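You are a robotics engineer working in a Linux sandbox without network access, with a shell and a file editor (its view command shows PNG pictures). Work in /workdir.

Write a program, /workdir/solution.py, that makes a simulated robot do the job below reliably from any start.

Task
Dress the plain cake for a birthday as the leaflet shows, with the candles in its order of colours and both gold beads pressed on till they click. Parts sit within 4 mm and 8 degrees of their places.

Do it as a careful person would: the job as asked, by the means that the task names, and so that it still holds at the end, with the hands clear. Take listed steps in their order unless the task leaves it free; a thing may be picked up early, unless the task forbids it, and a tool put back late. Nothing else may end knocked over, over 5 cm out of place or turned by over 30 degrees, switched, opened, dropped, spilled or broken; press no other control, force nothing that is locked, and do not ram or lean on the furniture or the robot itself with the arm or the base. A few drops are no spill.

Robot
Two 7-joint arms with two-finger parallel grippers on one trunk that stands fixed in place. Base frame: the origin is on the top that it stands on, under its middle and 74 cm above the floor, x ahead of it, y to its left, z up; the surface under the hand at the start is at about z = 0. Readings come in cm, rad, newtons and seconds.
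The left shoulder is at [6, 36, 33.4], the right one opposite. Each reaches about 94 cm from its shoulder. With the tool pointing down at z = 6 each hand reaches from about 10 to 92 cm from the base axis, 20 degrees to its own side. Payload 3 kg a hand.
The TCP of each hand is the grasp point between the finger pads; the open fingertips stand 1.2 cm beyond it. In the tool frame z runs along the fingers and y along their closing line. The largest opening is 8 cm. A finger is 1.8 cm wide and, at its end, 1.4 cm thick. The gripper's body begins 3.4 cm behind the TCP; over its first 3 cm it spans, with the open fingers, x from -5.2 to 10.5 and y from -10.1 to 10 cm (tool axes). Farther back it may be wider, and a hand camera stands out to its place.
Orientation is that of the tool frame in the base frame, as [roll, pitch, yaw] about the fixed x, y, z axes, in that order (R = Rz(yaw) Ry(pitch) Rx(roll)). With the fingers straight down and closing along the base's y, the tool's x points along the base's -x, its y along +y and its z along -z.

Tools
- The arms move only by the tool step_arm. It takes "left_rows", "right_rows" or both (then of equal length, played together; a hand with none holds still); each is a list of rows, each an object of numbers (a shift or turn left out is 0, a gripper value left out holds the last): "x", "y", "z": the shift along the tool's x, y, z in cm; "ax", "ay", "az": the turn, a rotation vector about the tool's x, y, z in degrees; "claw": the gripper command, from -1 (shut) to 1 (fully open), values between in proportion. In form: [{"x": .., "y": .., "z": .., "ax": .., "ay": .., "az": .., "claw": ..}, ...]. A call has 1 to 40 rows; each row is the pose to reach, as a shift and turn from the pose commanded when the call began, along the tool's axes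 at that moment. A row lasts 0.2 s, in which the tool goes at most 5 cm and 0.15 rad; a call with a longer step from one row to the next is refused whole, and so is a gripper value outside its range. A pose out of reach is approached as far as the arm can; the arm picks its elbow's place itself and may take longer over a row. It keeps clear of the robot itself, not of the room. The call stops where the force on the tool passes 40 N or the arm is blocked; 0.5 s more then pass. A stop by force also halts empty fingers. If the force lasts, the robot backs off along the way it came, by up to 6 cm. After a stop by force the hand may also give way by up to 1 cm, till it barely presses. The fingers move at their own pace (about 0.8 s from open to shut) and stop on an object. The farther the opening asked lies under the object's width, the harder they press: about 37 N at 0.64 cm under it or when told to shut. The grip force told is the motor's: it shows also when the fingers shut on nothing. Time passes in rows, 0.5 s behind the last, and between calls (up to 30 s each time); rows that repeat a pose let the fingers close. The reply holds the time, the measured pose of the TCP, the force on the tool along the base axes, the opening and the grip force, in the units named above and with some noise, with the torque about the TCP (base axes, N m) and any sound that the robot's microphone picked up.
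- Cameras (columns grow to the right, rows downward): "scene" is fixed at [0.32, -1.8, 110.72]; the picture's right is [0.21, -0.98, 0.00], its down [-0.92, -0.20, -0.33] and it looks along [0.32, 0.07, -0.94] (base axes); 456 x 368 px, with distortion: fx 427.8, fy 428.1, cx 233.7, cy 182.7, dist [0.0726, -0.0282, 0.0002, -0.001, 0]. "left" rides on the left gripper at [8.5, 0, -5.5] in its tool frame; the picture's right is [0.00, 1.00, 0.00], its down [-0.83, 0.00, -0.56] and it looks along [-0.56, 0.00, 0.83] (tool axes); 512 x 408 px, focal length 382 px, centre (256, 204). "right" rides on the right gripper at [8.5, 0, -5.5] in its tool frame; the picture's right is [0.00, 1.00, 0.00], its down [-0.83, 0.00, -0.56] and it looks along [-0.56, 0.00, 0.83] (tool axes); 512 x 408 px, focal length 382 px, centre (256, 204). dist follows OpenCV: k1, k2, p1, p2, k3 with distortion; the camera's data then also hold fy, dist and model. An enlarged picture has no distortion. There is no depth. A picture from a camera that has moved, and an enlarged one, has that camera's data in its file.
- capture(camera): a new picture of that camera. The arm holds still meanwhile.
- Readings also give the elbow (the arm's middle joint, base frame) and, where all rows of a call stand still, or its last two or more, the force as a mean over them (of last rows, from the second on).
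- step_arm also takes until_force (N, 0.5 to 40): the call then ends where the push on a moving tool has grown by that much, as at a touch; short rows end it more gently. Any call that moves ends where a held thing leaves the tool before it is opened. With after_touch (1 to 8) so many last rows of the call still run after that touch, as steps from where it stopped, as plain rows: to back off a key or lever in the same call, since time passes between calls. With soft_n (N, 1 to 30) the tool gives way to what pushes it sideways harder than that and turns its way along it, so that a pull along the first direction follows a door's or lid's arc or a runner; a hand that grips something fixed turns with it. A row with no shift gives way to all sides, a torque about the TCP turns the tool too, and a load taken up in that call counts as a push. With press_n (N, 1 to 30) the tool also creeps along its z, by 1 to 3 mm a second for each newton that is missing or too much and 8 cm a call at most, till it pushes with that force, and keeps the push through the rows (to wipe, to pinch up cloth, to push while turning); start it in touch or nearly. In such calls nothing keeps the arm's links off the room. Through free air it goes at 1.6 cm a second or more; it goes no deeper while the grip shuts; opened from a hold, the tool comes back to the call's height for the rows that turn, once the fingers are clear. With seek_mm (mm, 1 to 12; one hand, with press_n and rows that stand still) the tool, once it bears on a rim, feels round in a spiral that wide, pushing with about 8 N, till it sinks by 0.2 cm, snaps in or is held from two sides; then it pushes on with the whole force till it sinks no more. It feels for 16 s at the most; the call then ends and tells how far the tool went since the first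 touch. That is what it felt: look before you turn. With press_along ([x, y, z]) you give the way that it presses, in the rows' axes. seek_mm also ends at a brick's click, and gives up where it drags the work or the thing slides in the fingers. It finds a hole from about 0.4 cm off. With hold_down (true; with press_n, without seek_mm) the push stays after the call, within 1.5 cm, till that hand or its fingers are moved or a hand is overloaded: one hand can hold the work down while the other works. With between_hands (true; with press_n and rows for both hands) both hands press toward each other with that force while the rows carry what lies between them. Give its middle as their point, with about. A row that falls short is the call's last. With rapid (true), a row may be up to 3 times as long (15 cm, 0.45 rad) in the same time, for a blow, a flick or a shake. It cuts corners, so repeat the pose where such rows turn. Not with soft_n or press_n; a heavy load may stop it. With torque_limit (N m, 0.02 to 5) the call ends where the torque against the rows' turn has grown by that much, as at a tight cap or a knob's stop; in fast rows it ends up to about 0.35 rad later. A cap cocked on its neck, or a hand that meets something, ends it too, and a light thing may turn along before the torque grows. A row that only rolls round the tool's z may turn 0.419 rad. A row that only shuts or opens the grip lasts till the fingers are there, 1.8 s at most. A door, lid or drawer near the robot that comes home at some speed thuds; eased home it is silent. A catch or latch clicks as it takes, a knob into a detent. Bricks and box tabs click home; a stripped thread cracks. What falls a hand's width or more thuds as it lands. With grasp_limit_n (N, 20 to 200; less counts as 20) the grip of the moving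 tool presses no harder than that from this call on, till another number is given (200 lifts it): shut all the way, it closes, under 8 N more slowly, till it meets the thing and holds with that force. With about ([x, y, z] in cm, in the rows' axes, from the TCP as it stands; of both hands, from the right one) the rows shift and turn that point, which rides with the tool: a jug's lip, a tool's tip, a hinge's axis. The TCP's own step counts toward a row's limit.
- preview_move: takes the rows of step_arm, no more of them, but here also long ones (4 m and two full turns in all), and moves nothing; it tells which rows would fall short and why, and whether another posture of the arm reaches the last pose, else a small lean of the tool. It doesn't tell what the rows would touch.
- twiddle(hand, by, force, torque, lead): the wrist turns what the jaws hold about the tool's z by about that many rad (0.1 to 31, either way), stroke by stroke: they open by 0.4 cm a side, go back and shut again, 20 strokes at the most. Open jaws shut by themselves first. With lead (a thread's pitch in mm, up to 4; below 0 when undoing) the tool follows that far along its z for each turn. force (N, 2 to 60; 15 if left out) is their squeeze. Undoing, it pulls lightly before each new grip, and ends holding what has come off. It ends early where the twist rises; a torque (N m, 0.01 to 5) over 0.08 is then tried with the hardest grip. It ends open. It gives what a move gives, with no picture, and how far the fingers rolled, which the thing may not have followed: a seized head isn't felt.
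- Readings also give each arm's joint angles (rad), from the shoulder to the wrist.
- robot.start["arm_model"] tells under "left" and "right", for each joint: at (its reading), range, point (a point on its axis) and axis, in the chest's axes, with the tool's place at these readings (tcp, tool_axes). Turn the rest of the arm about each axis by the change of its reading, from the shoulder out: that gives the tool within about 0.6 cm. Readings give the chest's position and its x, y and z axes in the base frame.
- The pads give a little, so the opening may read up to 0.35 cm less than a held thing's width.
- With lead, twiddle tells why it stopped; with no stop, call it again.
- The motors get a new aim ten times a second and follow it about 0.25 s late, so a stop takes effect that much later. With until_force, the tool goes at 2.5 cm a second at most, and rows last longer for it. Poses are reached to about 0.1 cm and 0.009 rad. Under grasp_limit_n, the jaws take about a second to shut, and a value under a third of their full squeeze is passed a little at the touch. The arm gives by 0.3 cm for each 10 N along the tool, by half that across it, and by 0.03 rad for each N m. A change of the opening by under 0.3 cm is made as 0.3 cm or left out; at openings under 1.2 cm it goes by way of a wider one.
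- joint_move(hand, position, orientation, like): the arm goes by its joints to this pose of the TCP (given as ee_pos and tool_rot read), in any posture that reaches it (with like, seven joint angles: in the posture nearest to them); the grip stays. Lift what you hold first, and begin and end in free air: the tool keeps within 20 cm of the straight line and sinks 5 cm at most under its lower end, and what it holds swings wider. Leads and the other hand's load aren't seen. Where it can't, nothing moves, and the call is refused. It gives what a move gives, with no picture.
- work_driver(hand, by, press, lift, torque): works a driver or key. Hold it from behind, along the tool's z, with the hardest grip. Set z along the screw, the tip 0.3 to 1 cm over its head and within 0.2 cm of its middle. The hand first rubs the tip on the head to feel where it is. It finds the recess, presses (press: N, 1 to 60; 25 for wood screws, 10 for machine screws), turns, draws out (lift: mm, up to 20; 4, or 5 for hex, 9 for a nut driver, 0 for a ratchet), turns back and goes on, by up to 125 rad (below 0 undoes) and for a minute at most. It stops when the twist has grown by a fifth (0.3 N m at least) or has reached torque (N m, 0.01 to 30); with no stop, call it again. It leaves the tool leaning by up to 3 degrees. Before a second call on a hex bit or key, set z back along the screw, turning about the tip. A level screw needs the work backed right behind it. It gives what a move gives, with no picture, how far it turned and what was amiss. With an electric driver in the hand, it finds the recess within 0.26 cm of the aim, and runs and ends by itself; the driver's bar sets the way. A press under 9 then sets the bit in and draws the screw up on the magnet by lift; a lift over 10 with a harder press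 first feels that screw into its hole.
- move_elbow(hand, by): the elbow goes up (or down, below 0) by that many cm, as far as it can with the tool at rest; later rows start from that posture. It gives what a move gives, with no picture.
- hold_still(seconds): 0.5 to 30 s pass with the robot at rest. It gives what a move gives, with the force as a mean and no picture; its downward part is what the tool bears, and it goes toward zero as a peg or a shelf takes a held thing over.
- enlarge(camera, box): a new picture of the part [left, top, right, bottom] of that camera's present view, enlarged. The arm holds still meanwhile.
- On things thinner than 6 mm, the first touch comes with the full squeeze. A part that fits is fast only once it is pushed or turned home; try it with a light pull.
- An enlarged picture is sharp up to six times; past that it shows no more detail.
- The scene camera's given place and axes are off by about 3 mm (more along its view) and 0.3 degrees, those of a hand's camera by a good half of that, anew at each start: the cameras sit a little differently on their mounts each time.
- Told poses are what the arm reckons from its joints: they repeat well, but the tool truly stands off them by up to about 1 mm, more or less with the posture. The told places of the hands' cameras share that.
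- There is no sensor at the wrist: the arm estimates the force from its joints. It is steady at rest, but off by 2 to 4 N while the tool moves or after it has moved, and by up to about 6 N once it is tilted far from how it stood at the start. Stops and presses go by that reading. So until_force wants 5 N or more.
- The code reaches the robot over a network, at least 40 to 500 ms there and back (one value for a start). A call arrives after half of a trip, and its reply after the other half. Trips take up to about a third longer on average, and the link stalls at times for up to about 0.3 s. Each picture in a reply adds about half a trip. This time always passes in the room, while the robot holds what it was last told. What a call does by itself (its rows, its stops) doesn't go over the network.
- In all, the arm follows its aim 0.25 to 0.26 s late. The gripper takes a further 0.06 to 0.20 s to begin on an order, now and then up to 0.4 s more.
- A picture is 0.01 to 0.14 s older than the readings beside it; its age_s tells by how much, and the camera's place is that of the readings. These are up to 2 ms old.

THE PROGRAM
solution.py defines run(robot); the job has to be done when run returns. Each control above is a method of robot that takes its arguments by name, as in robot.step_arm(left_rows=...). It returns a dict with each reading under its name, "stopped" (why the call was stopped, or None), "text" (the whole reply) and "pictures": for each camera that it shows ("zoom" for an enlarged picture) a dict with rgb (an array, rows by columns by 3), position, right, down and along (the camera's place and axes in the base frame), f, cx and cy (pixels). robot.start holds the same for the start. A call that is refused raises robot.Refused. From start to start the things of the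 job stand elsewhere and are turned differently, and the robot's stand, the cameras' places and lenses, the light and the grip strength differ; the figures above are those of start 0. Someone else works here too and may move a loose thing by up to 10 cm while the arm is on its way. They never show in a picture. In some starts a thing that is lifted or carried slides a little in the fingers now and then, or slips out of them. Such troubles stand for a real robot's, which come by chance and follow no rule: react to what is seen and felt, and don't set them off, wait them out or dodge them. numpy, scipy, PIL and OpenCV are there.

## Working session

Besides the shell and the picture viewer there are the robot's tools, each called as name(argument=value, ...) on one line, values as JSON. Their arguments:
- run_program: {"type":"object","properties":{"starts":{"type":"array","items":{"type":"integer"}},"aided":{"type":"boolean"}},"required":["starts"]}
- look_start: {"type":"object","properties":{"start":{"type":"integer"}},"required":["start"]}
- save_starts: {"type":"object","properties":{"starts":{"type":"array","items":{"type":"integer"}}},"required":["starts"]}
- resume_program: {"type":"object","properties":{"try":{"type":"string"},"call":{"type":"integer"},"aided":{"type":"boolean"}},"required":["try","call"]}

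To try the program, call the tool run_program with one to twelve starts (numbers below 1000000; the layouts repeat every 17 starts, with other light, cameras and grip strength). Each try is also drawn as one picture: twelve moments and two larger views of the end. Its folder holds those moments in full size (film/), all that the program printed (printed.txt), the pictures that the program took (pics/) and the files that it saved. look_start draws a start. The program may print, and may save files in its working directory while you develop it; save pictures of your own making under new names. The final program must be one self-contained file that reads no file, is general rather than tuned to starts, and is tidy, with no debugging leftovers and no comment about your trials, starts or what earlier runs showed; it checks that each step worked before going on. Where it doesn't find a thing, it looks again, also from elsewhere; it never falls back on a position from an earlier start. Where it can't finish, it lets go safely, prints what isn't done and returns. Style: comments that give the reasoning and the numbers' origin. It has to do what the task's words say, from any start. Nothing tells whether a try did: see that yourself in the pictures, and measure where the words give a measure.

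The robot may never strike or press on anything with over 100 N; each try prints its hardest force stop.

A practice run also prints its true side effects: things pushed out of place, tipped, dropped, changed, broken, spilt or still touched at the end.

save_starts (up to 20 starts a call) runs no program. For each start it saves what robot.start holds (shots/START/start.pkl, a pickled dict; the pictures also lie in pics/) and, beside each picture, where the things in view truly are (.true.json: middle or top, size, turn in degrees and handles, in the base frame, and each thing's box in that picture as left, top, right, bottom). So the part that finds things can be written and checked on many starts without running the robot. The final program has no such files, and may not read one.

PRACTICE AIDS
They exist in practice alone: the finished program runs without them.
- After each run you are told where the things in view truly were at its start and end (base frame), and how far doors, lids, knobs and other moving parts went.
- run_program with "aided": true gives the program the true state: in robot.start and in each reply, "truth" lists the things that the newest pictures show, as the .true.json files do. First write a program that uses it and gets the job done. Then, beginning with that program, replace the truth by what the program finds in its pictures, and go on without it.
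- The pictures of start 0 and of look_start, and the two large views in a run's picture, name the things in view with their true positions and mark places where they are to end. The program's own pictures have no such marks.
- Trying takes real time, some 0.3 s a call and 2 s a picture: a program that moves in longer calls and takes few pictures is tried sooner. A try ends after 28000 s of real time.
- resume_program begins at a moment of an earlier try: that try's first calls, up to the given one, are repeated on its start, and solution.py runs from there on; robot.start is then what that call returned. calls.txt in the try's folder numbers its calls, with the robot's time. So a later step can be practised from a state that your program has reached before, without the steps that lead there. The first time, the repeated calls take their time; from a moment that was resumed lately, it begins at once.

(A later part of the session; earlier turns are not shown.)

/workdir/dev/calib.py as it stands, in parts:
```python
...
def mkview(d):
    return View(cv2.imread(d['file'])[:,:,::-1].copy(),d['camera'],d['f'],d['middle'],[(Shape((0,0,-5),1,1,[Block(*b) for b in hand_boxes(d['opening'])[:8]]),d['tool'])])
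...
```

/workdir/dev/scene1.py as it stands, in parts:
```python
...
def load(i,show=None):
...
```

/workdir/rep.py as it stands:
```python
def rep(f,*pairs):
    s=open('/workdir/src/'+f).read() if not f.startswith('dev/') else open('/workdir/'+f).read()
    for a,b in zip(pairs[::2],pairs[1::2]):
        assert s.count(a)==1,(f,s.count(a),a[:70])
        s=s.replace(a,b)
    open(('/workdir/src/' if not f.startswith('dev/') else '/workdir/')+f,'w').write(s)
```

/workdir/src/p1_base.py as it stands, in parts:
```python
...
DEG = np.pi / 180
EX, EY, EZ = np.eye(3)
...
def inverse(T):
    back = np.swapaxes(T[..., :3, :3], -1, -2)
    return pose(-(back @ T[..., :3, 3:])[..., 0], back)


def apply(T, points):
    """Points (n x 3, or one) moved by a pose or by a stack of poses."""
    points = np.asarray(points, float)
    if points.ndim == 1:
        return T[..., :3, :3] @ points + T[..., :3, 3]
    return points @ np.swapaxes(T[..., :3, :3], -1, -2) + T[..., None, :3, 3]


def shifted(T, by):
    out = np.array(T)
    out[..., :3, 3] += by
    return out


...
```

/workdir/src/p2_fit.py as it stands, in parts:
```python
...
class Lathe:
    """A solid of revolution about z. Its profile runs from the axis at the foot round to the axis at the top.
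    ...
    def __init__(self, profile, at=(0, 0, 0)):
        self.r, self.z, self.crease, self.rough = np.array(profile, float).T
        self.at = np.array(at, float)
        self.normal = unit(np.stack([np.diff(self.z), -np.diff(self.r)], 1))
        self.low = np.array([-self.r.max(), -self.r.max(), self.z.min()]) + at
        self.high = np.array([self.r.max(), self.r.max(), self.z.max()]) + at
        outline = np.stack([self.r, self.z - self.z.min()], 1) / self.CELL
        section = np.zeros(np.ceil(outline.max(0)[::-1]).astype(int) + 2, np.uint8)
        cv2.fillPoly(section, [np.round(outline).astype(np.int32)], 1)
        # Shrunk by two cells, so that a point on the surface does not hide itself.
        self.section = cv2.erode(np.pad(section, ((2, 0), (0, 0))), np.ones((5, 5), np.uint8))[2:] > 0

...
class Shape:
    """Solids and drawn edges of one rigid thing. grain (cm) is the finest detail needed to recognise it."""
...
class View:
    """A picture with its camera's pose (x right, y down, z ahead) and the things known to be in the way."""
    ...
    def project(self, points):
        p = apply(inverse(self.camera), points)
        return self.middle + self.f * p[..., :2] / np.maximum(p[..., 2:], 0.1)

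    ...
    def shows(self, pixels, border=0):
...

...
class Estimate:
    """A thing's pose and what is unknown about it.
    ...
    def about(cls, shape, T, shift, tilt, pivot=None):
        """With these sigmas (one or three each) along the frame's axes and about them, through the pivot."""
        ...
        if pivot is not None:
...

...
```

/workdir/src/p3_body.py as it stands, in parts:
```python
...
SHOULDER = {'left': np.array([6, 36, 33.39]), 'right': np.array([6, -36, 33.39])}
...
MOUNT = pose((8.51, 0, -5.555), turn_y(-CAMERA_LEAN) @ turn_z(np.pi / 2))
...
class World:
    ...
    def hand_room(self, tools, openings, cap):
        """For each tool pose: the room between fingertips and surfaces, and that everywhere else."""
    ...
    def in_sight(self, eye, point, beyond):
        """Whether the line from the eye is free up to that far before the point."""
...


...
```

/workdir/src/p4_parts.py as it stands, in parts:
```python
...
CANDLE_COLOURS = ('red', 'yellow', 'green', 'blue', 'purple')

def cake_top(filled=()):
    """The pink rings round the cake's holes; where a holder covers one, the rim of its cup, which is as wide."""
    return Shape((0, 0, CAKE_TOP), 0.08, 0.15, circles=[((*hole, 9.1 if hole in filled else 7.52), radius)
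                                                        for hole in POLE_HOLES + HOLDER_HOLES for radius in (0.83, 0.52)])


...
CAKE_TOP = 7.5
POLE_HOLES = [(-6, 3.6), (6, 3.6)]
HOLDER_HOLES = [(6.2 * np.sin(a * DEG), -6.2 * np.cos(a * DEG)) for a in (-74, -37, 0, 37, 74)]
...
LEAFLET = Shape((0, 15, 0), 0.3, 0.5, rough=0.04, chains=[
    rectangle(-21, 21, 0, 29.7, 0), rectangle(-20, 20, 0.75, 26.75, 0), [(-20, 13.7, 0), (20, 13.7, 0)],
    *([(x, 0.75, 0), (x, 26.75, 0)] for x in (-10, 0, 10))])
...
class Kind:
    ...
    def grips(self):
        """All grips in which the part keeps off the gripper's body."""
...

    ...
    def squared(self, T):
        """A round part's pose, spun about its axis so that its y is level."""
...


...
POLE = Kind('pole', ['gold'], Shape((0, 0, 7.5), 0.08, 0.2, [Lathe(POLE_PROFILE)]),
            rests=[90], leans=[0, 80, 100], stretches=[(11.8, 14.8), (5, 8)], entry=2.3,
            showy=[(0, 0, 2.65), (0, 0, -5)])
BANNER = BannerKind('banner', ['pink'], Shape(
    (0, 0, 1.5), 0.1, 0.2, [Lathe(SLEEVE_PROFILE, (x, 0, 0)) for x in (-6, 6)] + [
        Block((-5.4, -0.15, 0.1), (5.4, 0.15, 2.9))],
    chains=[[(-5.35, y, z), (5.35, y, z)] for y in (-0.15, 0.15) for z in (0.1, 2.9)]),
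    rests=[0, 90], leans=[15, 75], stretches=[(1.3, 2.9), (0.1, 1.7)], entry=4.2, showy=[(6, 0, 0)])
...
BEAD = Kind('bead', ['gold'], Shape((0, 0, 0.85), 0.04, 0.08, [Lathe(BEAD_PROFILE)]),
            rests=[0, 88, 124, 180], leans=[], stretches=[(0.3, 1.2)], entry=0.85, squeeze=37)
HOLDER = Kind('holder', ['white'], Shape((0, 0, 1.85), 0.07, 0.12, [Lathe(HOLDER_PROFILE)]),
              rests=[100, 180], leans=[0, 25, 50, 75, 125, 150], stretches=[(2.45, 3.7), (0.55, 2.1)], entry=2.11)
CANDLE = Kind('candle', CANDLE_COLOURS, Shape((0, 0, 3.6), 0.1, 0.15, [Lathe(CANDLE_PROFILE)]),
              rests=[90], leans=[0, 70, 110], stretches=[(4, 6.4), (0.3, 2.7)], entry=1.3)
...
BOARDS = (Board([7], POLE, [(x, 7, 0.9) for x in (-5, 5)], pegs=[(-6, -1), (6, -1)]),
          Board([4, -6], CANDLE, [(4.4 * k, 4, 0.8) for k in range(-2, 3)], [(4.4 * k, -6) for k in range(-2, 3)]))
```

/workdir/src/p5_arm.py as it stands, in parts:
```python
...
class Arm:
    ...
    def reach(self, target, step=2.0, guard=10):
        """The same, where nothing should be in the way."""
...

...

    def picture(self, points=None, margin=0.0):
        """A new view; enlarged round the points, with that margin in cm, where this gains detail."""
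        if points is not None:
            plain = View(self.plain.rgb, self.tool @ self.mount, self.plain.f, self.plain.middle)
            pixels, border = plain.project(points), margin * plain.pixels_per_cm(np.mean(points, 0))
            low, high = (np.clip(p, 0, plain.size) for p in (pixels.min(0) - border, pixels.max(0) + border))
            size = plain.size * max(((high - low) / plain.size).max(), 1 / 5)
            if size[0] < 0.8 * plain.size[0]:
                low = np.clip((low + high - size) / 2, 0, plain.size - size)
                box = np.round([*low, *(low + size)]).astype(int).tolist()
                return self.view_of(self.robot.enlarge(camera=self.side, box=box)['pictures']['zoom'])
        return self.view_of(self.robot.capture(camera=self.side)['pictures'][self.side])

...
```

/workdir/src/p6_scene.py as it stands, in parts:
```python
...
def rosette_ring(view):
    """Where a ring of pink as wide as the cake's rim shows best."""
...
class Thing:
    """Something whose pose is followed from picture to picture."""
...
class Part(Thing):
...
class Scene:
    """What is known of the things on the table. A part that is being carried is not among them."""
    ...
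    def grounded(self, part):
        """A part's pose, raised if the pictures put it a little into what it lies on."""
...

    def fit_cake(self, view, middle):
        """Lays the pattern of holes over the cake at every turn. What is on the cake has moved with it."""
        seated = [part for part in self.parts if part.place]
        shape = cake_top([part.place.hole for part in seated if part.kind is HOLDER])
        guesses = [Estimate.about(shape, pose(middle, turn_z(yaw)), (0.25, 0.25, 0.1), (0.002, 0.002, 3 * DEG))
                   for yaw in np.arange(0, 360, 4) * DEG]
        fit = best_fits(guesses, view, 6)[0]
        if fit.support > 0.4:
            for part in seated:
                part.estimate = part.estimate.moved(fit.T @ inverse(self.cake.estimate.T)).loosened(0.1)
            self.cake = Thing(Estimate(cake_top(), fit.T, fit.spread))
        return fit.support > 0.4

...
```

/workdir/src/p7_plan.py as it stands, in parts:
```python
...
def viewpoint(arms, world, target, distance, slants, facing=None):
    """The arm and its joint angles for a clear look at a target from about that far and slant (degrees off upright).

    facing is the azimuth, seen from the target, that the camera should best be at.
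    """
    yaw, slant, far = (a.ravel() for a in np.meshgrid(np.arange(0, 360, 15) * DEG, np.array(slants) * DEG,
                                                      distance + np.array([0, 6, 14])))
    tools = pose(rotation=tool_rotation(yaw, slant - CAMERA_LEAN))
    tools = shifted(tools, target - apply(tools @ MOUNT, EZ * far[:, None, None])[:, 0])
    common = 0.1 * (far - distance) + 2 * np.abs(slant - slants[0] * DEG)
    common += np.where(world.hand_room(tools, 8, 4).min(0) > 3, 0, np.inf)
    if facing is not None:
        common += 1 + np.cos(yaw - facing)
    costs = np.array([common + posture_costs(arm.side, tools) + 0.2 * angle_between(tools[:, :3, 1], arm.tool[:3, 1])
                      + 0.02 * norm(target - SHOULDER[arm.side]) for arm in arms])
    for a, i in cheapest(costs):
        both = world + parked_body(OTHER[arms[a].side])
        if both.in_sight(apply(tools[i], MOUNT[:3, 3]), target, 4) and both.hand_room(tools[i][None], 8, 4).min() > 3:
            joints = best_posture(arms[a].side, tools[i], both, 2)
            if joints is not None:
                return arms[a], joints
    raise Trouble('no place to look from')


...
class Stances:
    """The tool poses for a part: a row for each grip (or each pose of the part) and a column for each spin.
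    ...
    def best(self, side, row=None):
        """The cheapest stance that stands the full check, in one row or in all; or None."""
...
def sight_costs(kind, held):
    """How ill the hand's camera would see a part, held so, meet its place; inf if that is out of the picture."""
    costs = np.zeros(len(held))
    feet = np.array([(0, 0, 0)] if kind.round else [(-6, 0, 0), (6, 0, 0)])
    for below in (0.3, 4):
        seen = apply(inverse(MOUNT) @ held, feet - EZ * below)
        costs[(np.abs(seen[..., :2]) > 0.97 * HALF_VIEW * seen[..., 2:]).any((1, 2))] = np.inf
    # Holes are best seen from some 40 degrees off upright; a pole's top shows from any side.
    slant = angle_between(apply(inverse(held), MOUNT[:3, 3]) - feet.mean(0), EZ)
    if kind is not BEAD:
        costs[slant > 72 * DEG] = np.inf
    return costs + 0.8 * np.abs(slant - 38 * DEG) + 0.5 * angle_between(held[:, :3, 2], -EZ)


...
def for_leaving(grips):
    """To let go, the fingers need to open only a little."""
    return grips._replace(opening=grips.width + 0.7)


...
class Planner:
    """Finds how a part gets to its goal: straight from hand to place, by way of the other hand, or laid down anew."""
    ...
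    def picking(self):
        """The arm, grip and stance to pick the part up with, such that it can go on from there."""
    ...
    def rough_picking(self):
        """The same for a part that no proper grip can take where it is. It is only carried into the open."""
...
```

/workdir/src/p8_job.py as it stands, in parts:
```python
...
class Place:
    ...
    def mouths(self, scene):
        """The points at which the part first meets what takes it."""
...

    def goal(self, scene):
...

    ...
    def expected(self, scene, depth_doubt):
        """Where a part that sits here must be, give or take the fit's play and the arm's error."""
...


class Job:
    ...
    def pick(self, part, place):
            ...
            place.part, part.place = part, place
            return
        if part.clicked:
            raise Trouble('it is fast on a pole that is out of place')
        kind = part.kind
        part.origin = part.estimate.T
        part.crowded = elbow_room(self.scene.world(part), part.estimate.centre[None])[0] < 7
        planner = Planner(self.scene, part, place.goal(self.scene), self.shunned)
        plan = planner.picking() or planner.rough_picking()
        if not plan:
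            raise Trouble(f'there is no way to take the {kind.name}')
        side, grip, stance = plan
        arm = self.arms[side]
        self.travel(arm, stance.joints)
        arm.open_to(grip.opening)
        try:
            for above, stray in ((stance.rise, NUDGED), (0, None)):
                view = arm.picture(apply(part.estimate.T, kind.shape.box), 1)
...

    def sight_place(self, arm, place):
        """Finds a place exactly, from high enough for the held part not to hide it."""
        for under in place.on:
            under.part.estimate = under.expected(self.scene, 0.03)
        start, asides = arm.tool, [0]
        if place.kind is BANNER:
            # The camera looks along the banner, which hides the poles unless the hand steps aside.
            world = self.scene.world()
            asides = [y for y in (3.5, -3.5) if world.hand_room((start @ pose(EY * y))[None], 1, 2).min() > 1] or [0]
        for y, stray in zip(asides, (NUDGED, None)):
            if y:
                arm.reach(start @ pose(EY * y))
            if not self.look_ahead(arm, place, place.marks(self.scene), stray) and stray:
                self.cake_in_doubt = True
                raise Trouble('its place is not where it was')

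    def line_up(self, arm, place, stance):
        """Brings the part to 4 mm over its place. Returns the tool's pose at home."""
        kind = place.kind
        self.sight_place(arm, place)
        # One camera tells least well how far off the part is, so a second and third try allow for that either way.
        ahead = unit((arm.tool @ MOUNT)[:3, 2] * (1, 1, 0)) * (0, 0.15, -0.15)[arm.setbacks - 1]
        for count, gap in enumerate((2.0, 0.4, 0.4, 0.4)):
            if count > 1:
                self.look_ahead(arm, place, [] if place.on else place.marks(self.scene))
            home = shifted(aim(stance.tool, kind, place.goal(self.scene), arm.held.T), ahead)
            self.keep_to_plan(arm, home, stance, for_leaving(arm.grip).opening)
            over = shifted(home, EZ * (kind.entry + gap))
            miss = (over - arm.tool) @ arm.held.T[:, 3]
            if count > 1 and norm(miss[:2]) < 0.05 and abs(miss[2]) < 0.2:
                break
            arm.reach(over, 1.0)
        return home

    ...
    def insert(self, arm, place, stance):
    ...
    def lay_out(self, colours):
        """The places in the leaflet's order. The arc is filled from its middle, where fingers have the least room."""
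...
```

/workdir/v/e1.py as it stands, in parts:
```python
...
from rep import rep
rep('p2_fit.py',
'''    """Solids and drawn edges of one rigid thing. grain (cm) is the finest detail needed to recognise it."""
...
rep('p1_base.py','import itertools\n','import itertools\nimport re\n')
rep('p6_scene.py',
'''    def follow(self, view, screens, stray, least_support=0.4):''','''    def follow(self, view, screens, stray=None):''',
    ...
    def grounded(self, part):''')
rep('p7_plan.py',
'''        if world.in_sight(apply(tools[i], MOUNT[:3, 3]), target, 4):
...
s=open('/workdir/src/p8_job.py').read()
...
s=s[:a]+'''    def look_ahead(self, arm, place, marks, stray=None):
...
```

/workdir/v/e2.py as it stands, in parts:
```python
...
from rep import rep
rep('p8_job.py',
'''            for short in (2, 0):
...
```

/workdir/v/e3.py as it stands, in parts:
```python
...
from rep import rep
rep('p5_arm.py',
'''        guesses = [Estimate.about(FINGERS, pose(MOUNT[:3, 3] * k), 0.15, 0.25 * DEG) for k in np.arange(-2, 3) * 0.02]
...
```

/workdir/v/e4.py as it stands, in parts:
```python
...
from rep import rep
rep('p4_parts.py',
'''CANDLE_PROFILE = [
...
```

View /workdir/v/p.png

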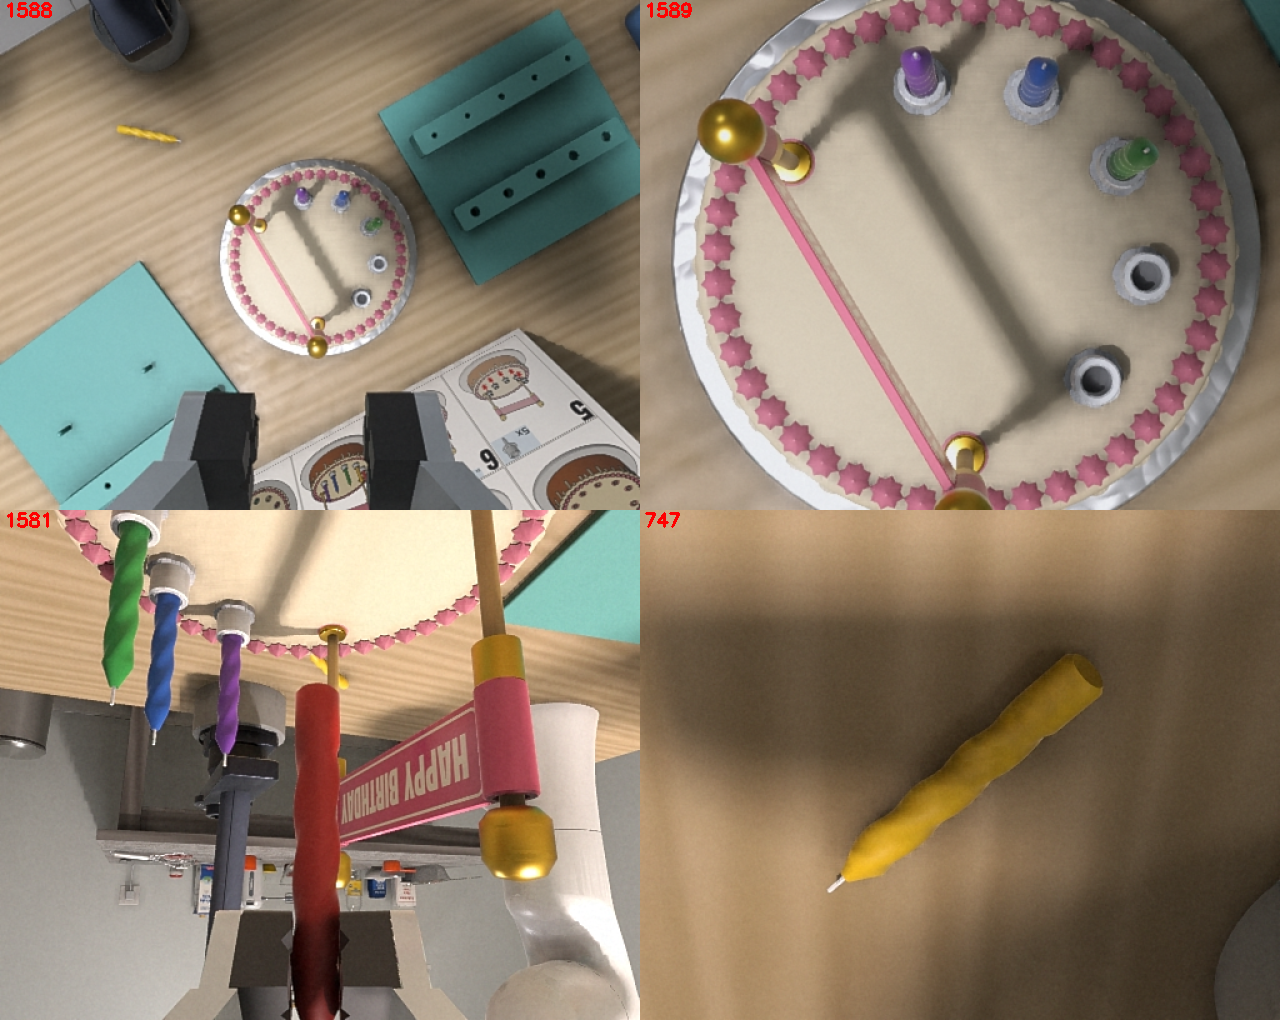

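```bash
cd /workdir; cat dev/plan1.py | head -70
```

```text
from lib import *
KINDS={k.name:k for k in (POLE,BANNER,BEAD,HOLDER,CANDLE)}
def scene(i):
    L,C,B,TR,P=pickle.load(open('data/S%d.pkl'%i,'rb')); sc=Scene()
    sc.leaflet=Estimate.about(LEAFLET,L,.1,.01); sc.cake=Thing(Estimate.about(cake_top(),C,.1,.01))
    sc.boards={BOARDS[b]:T for b,T in B}
    sc.tray=TR
    sc.parts=[Part(KINDS[k],c,Estimate.about(KINDS[k].shape,T,.1,.01),r) for k,c,T,r in P]
    return sc
class FA(Arm):
    def __init__(s,side):
        s.side=side; s.part=None; s.opening=8.; s.set(parked_joints(side))
    def set(s,q): s.joints=q; s.tool=forward(s.side,q)[0]
_route=lambda *a:Router(*a).stops()
def route(arm,goal,world):
    try: return _route(arm,goal,world)
    except Trouble:
        import glob
        pickle.dump((arm.side,arm.joints,arm.opening,arm.load_balls(),goal,[p.__dict__ for p in world.prisms],world.balls),open('/tmp/route%d_%d.pkl'%(os.getpid(),len(glob.glob('/tmp/route*'))),'wb')); raise
def go(A,sc,side,q,log):
    o=A[OTHER[side]]
    if not o.part and np.abs(o.joints-parked_joints(o.side)).max()>.03:
        r=route(o,parked_joints(o.side),sc.world()+A[side].body()); o.set(r[-1]); log.append('p%d'%len(r))
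    r=route(A[side],q,sc.world()+o.body()); A[side].set(q); log.append('r%d'%len(r))
def sim(i):
    sc=scene(i); A={s:FA(s) for s in SHOULDER}
    colours=CANDLE_COLOURS
    poles = [Place(f'{side} pole', POLE, hole=hole) for side, hole in zip(('left', 'right'), POLE_HOLES)]
    holders = [Place(f'holder {i + 1}', HOLDER, hole=hole) for i, hole in enumerate(HOLDER_HOLES)]
    candles = [Place(f'{colour} candle', CANDLE, colour, on=[holder]) for colour, holder in zip(colours, holders)]
    beads = [Place(f'bead on the {pole.name}', BEAD, on=[pole]) for pole in poles]
    places = (poles + [Place('banner', BANNER, on=poles)] + beads + [row[i] for row in (holders, candles) for i in (2, 1, 3, 0, 4)])
    for pl in places:
        log=[]; t0=time.time(); goal=pl.goal(sc)
        parts=[p for p in sc.parts if not p.place and (p.kind,p.colour)==(pl.kind,pl.colour)]
        part=min(parts,key=lambda p:norm(p.estimate.centre-goal[:3,3])) if parts else Part(pl.kind,pl.colour,None.__class__ and Estimate.about(pl.kind.shape,goal,.1,.01))
        arm=None
        try:
          if not parts: raise Trouble('none')
          for _ in range(12):
            if arm is None:
                part.origin=part.estimate.T; part.crowded=elbow_room(sc.world(part),part.estimate.centre[None])[0]<7
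                log.append('t%d%s'%(angle_between(part.origin[:3,2],EZ)/DEG,'c' if part.crowded else ''))
                if not part.racked:
                    for sl in ((0,10,20,30),(40,30,50,20)):
                        a,q=viewpoint(list(A.values()),sc.world(part),part.estimate.centre,20+1.5*part.kind.shape.reach,sl); go(A,sc,a.side,q,log)
                P=Planner(sc,part,goal,[]); r=P.picking() or P.rough_picking()
                if r: side,grip,st=r
                else:
                    log.append('NOWAY%s'%part.estimate.centre.round()); parts.remove(part)
                    if not parts: raise Trouble('no way')
                    part=min(parts,key=lambda p:norm(p.estimate.centre-goal[:3,3])); continue
                arm=A[side]; go(A,sc,side,st.joints,log)
                log.append('PICK-%s(%d,%d)'%(side[0],angle_between(st.tool[:3,2],-EZ)/DEG,angle_between(grip.held[:3,2],-EZ)/DEG))
                if grip.rough: log.append('ROUGH(w%.1f o%.1f)'%(grip.width,grip.opening)); grip=grip._replace(held=part.kind.centred(grip.held))
                arm.part,arm.grip,arm.held,arm.opening=part,grip,Estimate.about(part.kind.shape,grip.held,.1,.01),float(grip.width); sc.parts.remove(part); part.racked=False
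                continue
            P=Planner(sc,part,goal,[])
            if st:=P.placing(arm.side,arm.grip):
                go(A,sc,arm.side,st.joints,log); log.append('PLACE'); arm.part=None; break
            elif m:=P.handing_over(arm.side,arm.grip):
                go(A,sc,arm.side,m.giver,log); t=A[OTHER[arm.side]]; t.opening=float(m.grip.opening)
                r=route(t,m.taker,sc.world()+arm.body()); log.append('r%d HAND(%d)'%(len(r),angle_between(m.grip.held[:3,2],-EZ)/DEG))
                t.set(posture_near(t.side,forward(t.side,m.taker)[0]@pose(EZ*BACK),m.taker)); t.part,t.grip,t.held,t.opening=part,m.grip,Estimate.about(part.kind.shape,m.grip.held,.1,.01),float(m.grip.width)
                arm.part=None; arm.set(posture_near(arm.side,arm.tool@pose(-EZ*BACK),arm.joints)); arm=t
            elif st:=P.laying_down(arm.side,arm.grip) or P.laying_down(arm.side,arm.grip,True):
                go(A,sc,arm.side,st.joints,log); log.append('LAY'); part.estimate=arm.held.moved(st.tool); sc.parts.append(part); arm.part=None; arm=None
            else: raise Trouble('no way on')
          else: raise Trouble('loop')
        except Trouble as e:
```

```bash
cd /workdir; cat > v/e5.py <<'EOF'
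import sys; sys.path.insert(0,'/workdir')
from rep import rep
rep('p2_fit.py','''        self.r, self.z, self.crease, self.rough = np.array(profile, float).T
        self.at = np.array(at, float)
''','''        self.profile, self.at = np.array(profile, float), np.array(at, float)
        self.r, self.z, self.crease, self.rough = self.profile.T
''')
rep('p4_parts.py','''def cake_top(filled=()):
    """The pink rings round the cake's holes; where a holder covers one, the rim of its cup, which is as wide."""
    return Shape((0, 0, CAKE_TOP), 0.08, 0.15, circles=[((*hole, 9.1 if hole in filled else 7.52), radius)
                                                        for hole in POLE_HOLES + HOLDER_HOLES for radius in (0.83, 0.52)])
''','''def cake_top(solids=()):
    """The pink rings round the cake's holes, and what stands on it."""
    rings = [((*hole, 7.52), radius) for hole in POLE_HOLES + HOLDER_HOLES for radius in (0.83, 0.52)]
    return Shape((0, 0, CAKE_TOP), 0.08, 0.15, solids, circles=rings)
''')
rep('p6_scene.py','''        shape = cake_top([part.place.hole for part in seated if part.kind is HOLDER])
''','''        shape = cake_top([Lathe(solid.profile, solid.at + apply(inverse(self.cake.estimate.T), part.estimate.T[:3, 3]))
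                          for part in seated for solid in part.kind.shape.solids[:2]])
''')
rep('p7_plan.py','''        if both.in_sight(apply(tools[i], MOUNT[:3, 3]), target, 4) and both.hand_room(tools[i][None], 8, 4).min() > 3:''',
'''        # An overview is worth having even if something stands in its middle.
        clear = distance > 40 or both.in_sight(apply(tools[i], MOUNT[:3, 3]), target, 4)
        if clear and both.hand_room(tools[i][None], 8, 4).min() > 3:''',
'''        costs[slant > 72 * DEG] = np.inf
''','''        costs[(slant < 17 * DEG) | (slant > 72 * DEG)] = np.inf
''',
'''    return grips._replace(opening=grips.width + 0.7)''','''    return grips._replace(opening=np.where(grips.rough, grips.opening, grips.width + 0.7))''')
rep('p5_arm.py','''    def picture(self, points=None, margin=0.0):''','''    def outlook(self):
        """The camera as it stands now, for working out what it would show."""
        return View(self.plain.rgb, self.tool @ self.mount, self.plain.f, self.plain.middle)

    def picture(self, points=None, margin=0.0):''',
'''            plain = View(self.plain.rgb, self.tool @ self.mount, self.plain.f, self.plain.middle)
''','''            plain = self.outlook()
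''')
rep('p8_job.py','''    def sight_place(self, arm, place):''','''    def sight_place(self, arm, place, stance):''',
'''        start, asides = arm.tool, [0]
''','''        # A slanting camera may have to come lower to show the place at all.
        if not arm.outlook().shows(arm.outlook().project(place.mouths(self.scene)), 40).all():
            arm.reach(shifted(stance.tool, EZ * stance.rise))
        start, asides = arm.tool, [0]
''','''        self.sight_place(arm, place)''','''        self.sight_place(arm, place, stance)''',
'''        plan = planner.picking() or planner.rough_picking()
''','''        # A part that is hemmed in gets a rough grip only at the second time of asking; its neighbours may go first.
        plan = planner.picking() or (part.failures > 1 and planner.rough_picking())
''')
EOF
python3 v/e5.py; cat > dev/state.py <<'EOF'
from lib import *
KINDS={k.name:k for k in (POLE,BANNER,BEAD,HOLDER,CANDLE)}
def state(f):
    d=pickle.load(open('/workdir/data/state%s.pkl'%f,'rb')); sc=Scene()
    sc.leaflet=Estimate.about(LEAFLET,d['leaflet'],.1,.01); sc.cake=Thing(Estimate.about(cake_top(),d['cake'],.1,.01)); sc.tray=d['tray']
    sc.boards=dict(zip(BOARDS,d['boards'])); job=Job.__new__(Job); job.scene=sc; job.lay_out(CANDLE_COLOURS)
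    for k,c,T,r,pl in d['parts']:
        p=Part(KINDS[k],c,Estimate.about(KINDS[k].shape,T,.1,.01),r); sc.parts.append(p)
        for q in job.places:
            if q.name==pl: q.part,p.place=p,q
    return job
EOF
cat > v/t2.py <<'EOF'
import sys; sys.path.insert(0,'/workdir/dev')
from state import *
job=state('028'); sc=job.scene; part=sc.parts[-1]; pl=[p for p in job.places if p.name=='yellow candle'][0]
T0=part.estimate.T
for d in ((0,0,0),(3,0,0),(6,0,0),(10,0,0),(10,-10,0)):
    part.estimate.T=shifted(T0,d); part.origin=part.estimate.T; t=time.time()
    P=Planner(sc,part,pl.goal(sc),[]); g=CANDLE.grips
    S=Stances(P.world,CANDLE,CANDLE.squared(sc.grounded(part)),g,1.5)
    r=P.picking(); rr=r or P.rough_picking()
    print(d,{s:int(np.isfinite(c).sum()) for s,c in S.costs.items()},bool(r),bool(rr),'%.1fs'%(time.time()-t),{s:S.best(s) is not None for s in SHOULDER})
from replay import records,filled
V=pickle.load(open('/workdir/data/V028_start0.pkl','rb'))
from calib import mkview
v=[mkview(d) for d in V if d['call'] in (1588,1589)]
for nm in ('blue candle','purple candle','holder 4'):
    q=[p for p in job.places if p.name==nm][0]
    if nm=='blue candle':
        h=q.on[0]; h.part=Part(HOLDER,'white',h.expected(sc,.1)); h.part.place=h; sc.parts.append(h.part)
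    if not q.part: q.part=Part(q.kind,q.colour,q.expected(sc,.1)); q.part.place=q; sc.parts.append(q.part)
t=time.time(); m=rosette_ring(v[0]); print(m,sc.cake.estimate.T[:3]); print(sc.fit_cake(v[1],m),sc.cake.estimate.T[:3],time.time()-t)
EOF
python3 v/t2.py
```

```text
(0, 0, 0) {'left': 0, 'right': 0} False False 1.2s {'left': False, 'right': False}
(3, 0, 0) {'left': 0, 'right': 0} False True 0.8s {'left': False, 'right': False}
(6, 0, 0) {'left': 4, 'right': 4} True True 0.7s {'left': True, 'right': False}
(10, 0, 0) {'left': 15, 'right': 14} True True 0.5s {'left': True, 'right': True}
(10, -10, 0) {'left': 18, 'right': 16} True True 0.4s {'left': True, 'right': True}
[33.937  4.098  0.   ] [[-1.     0.015  0.014 33.877]
 [-0.015 -1.     0.008  4.095]
 [ 0.014  0.007  1.    -0.002]]
False [[-1.     0.015  0.014 33.877]
 [-0.015 -1.     0.008  4.095]
 [ 0.014  0.007  1.    -0.002]] 2.1345465183258057
```

```bash
cd /workdir && ls && wc -l src/*
```

```text
build.py
data
dev
last.sh
mont.py
pics
rep.py
runs
shots
solution.py
src
start0
v
    89 src/p1_base.py
   342 src/p2_fit.py
   208 src/p3_body.py
   253 src/p4_parts.py
   165 src/p5_arm.py
   287 src/p6_scene.py
   418 src/p7_plan.py
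   543 src/p8_job.py
  2305 total
```

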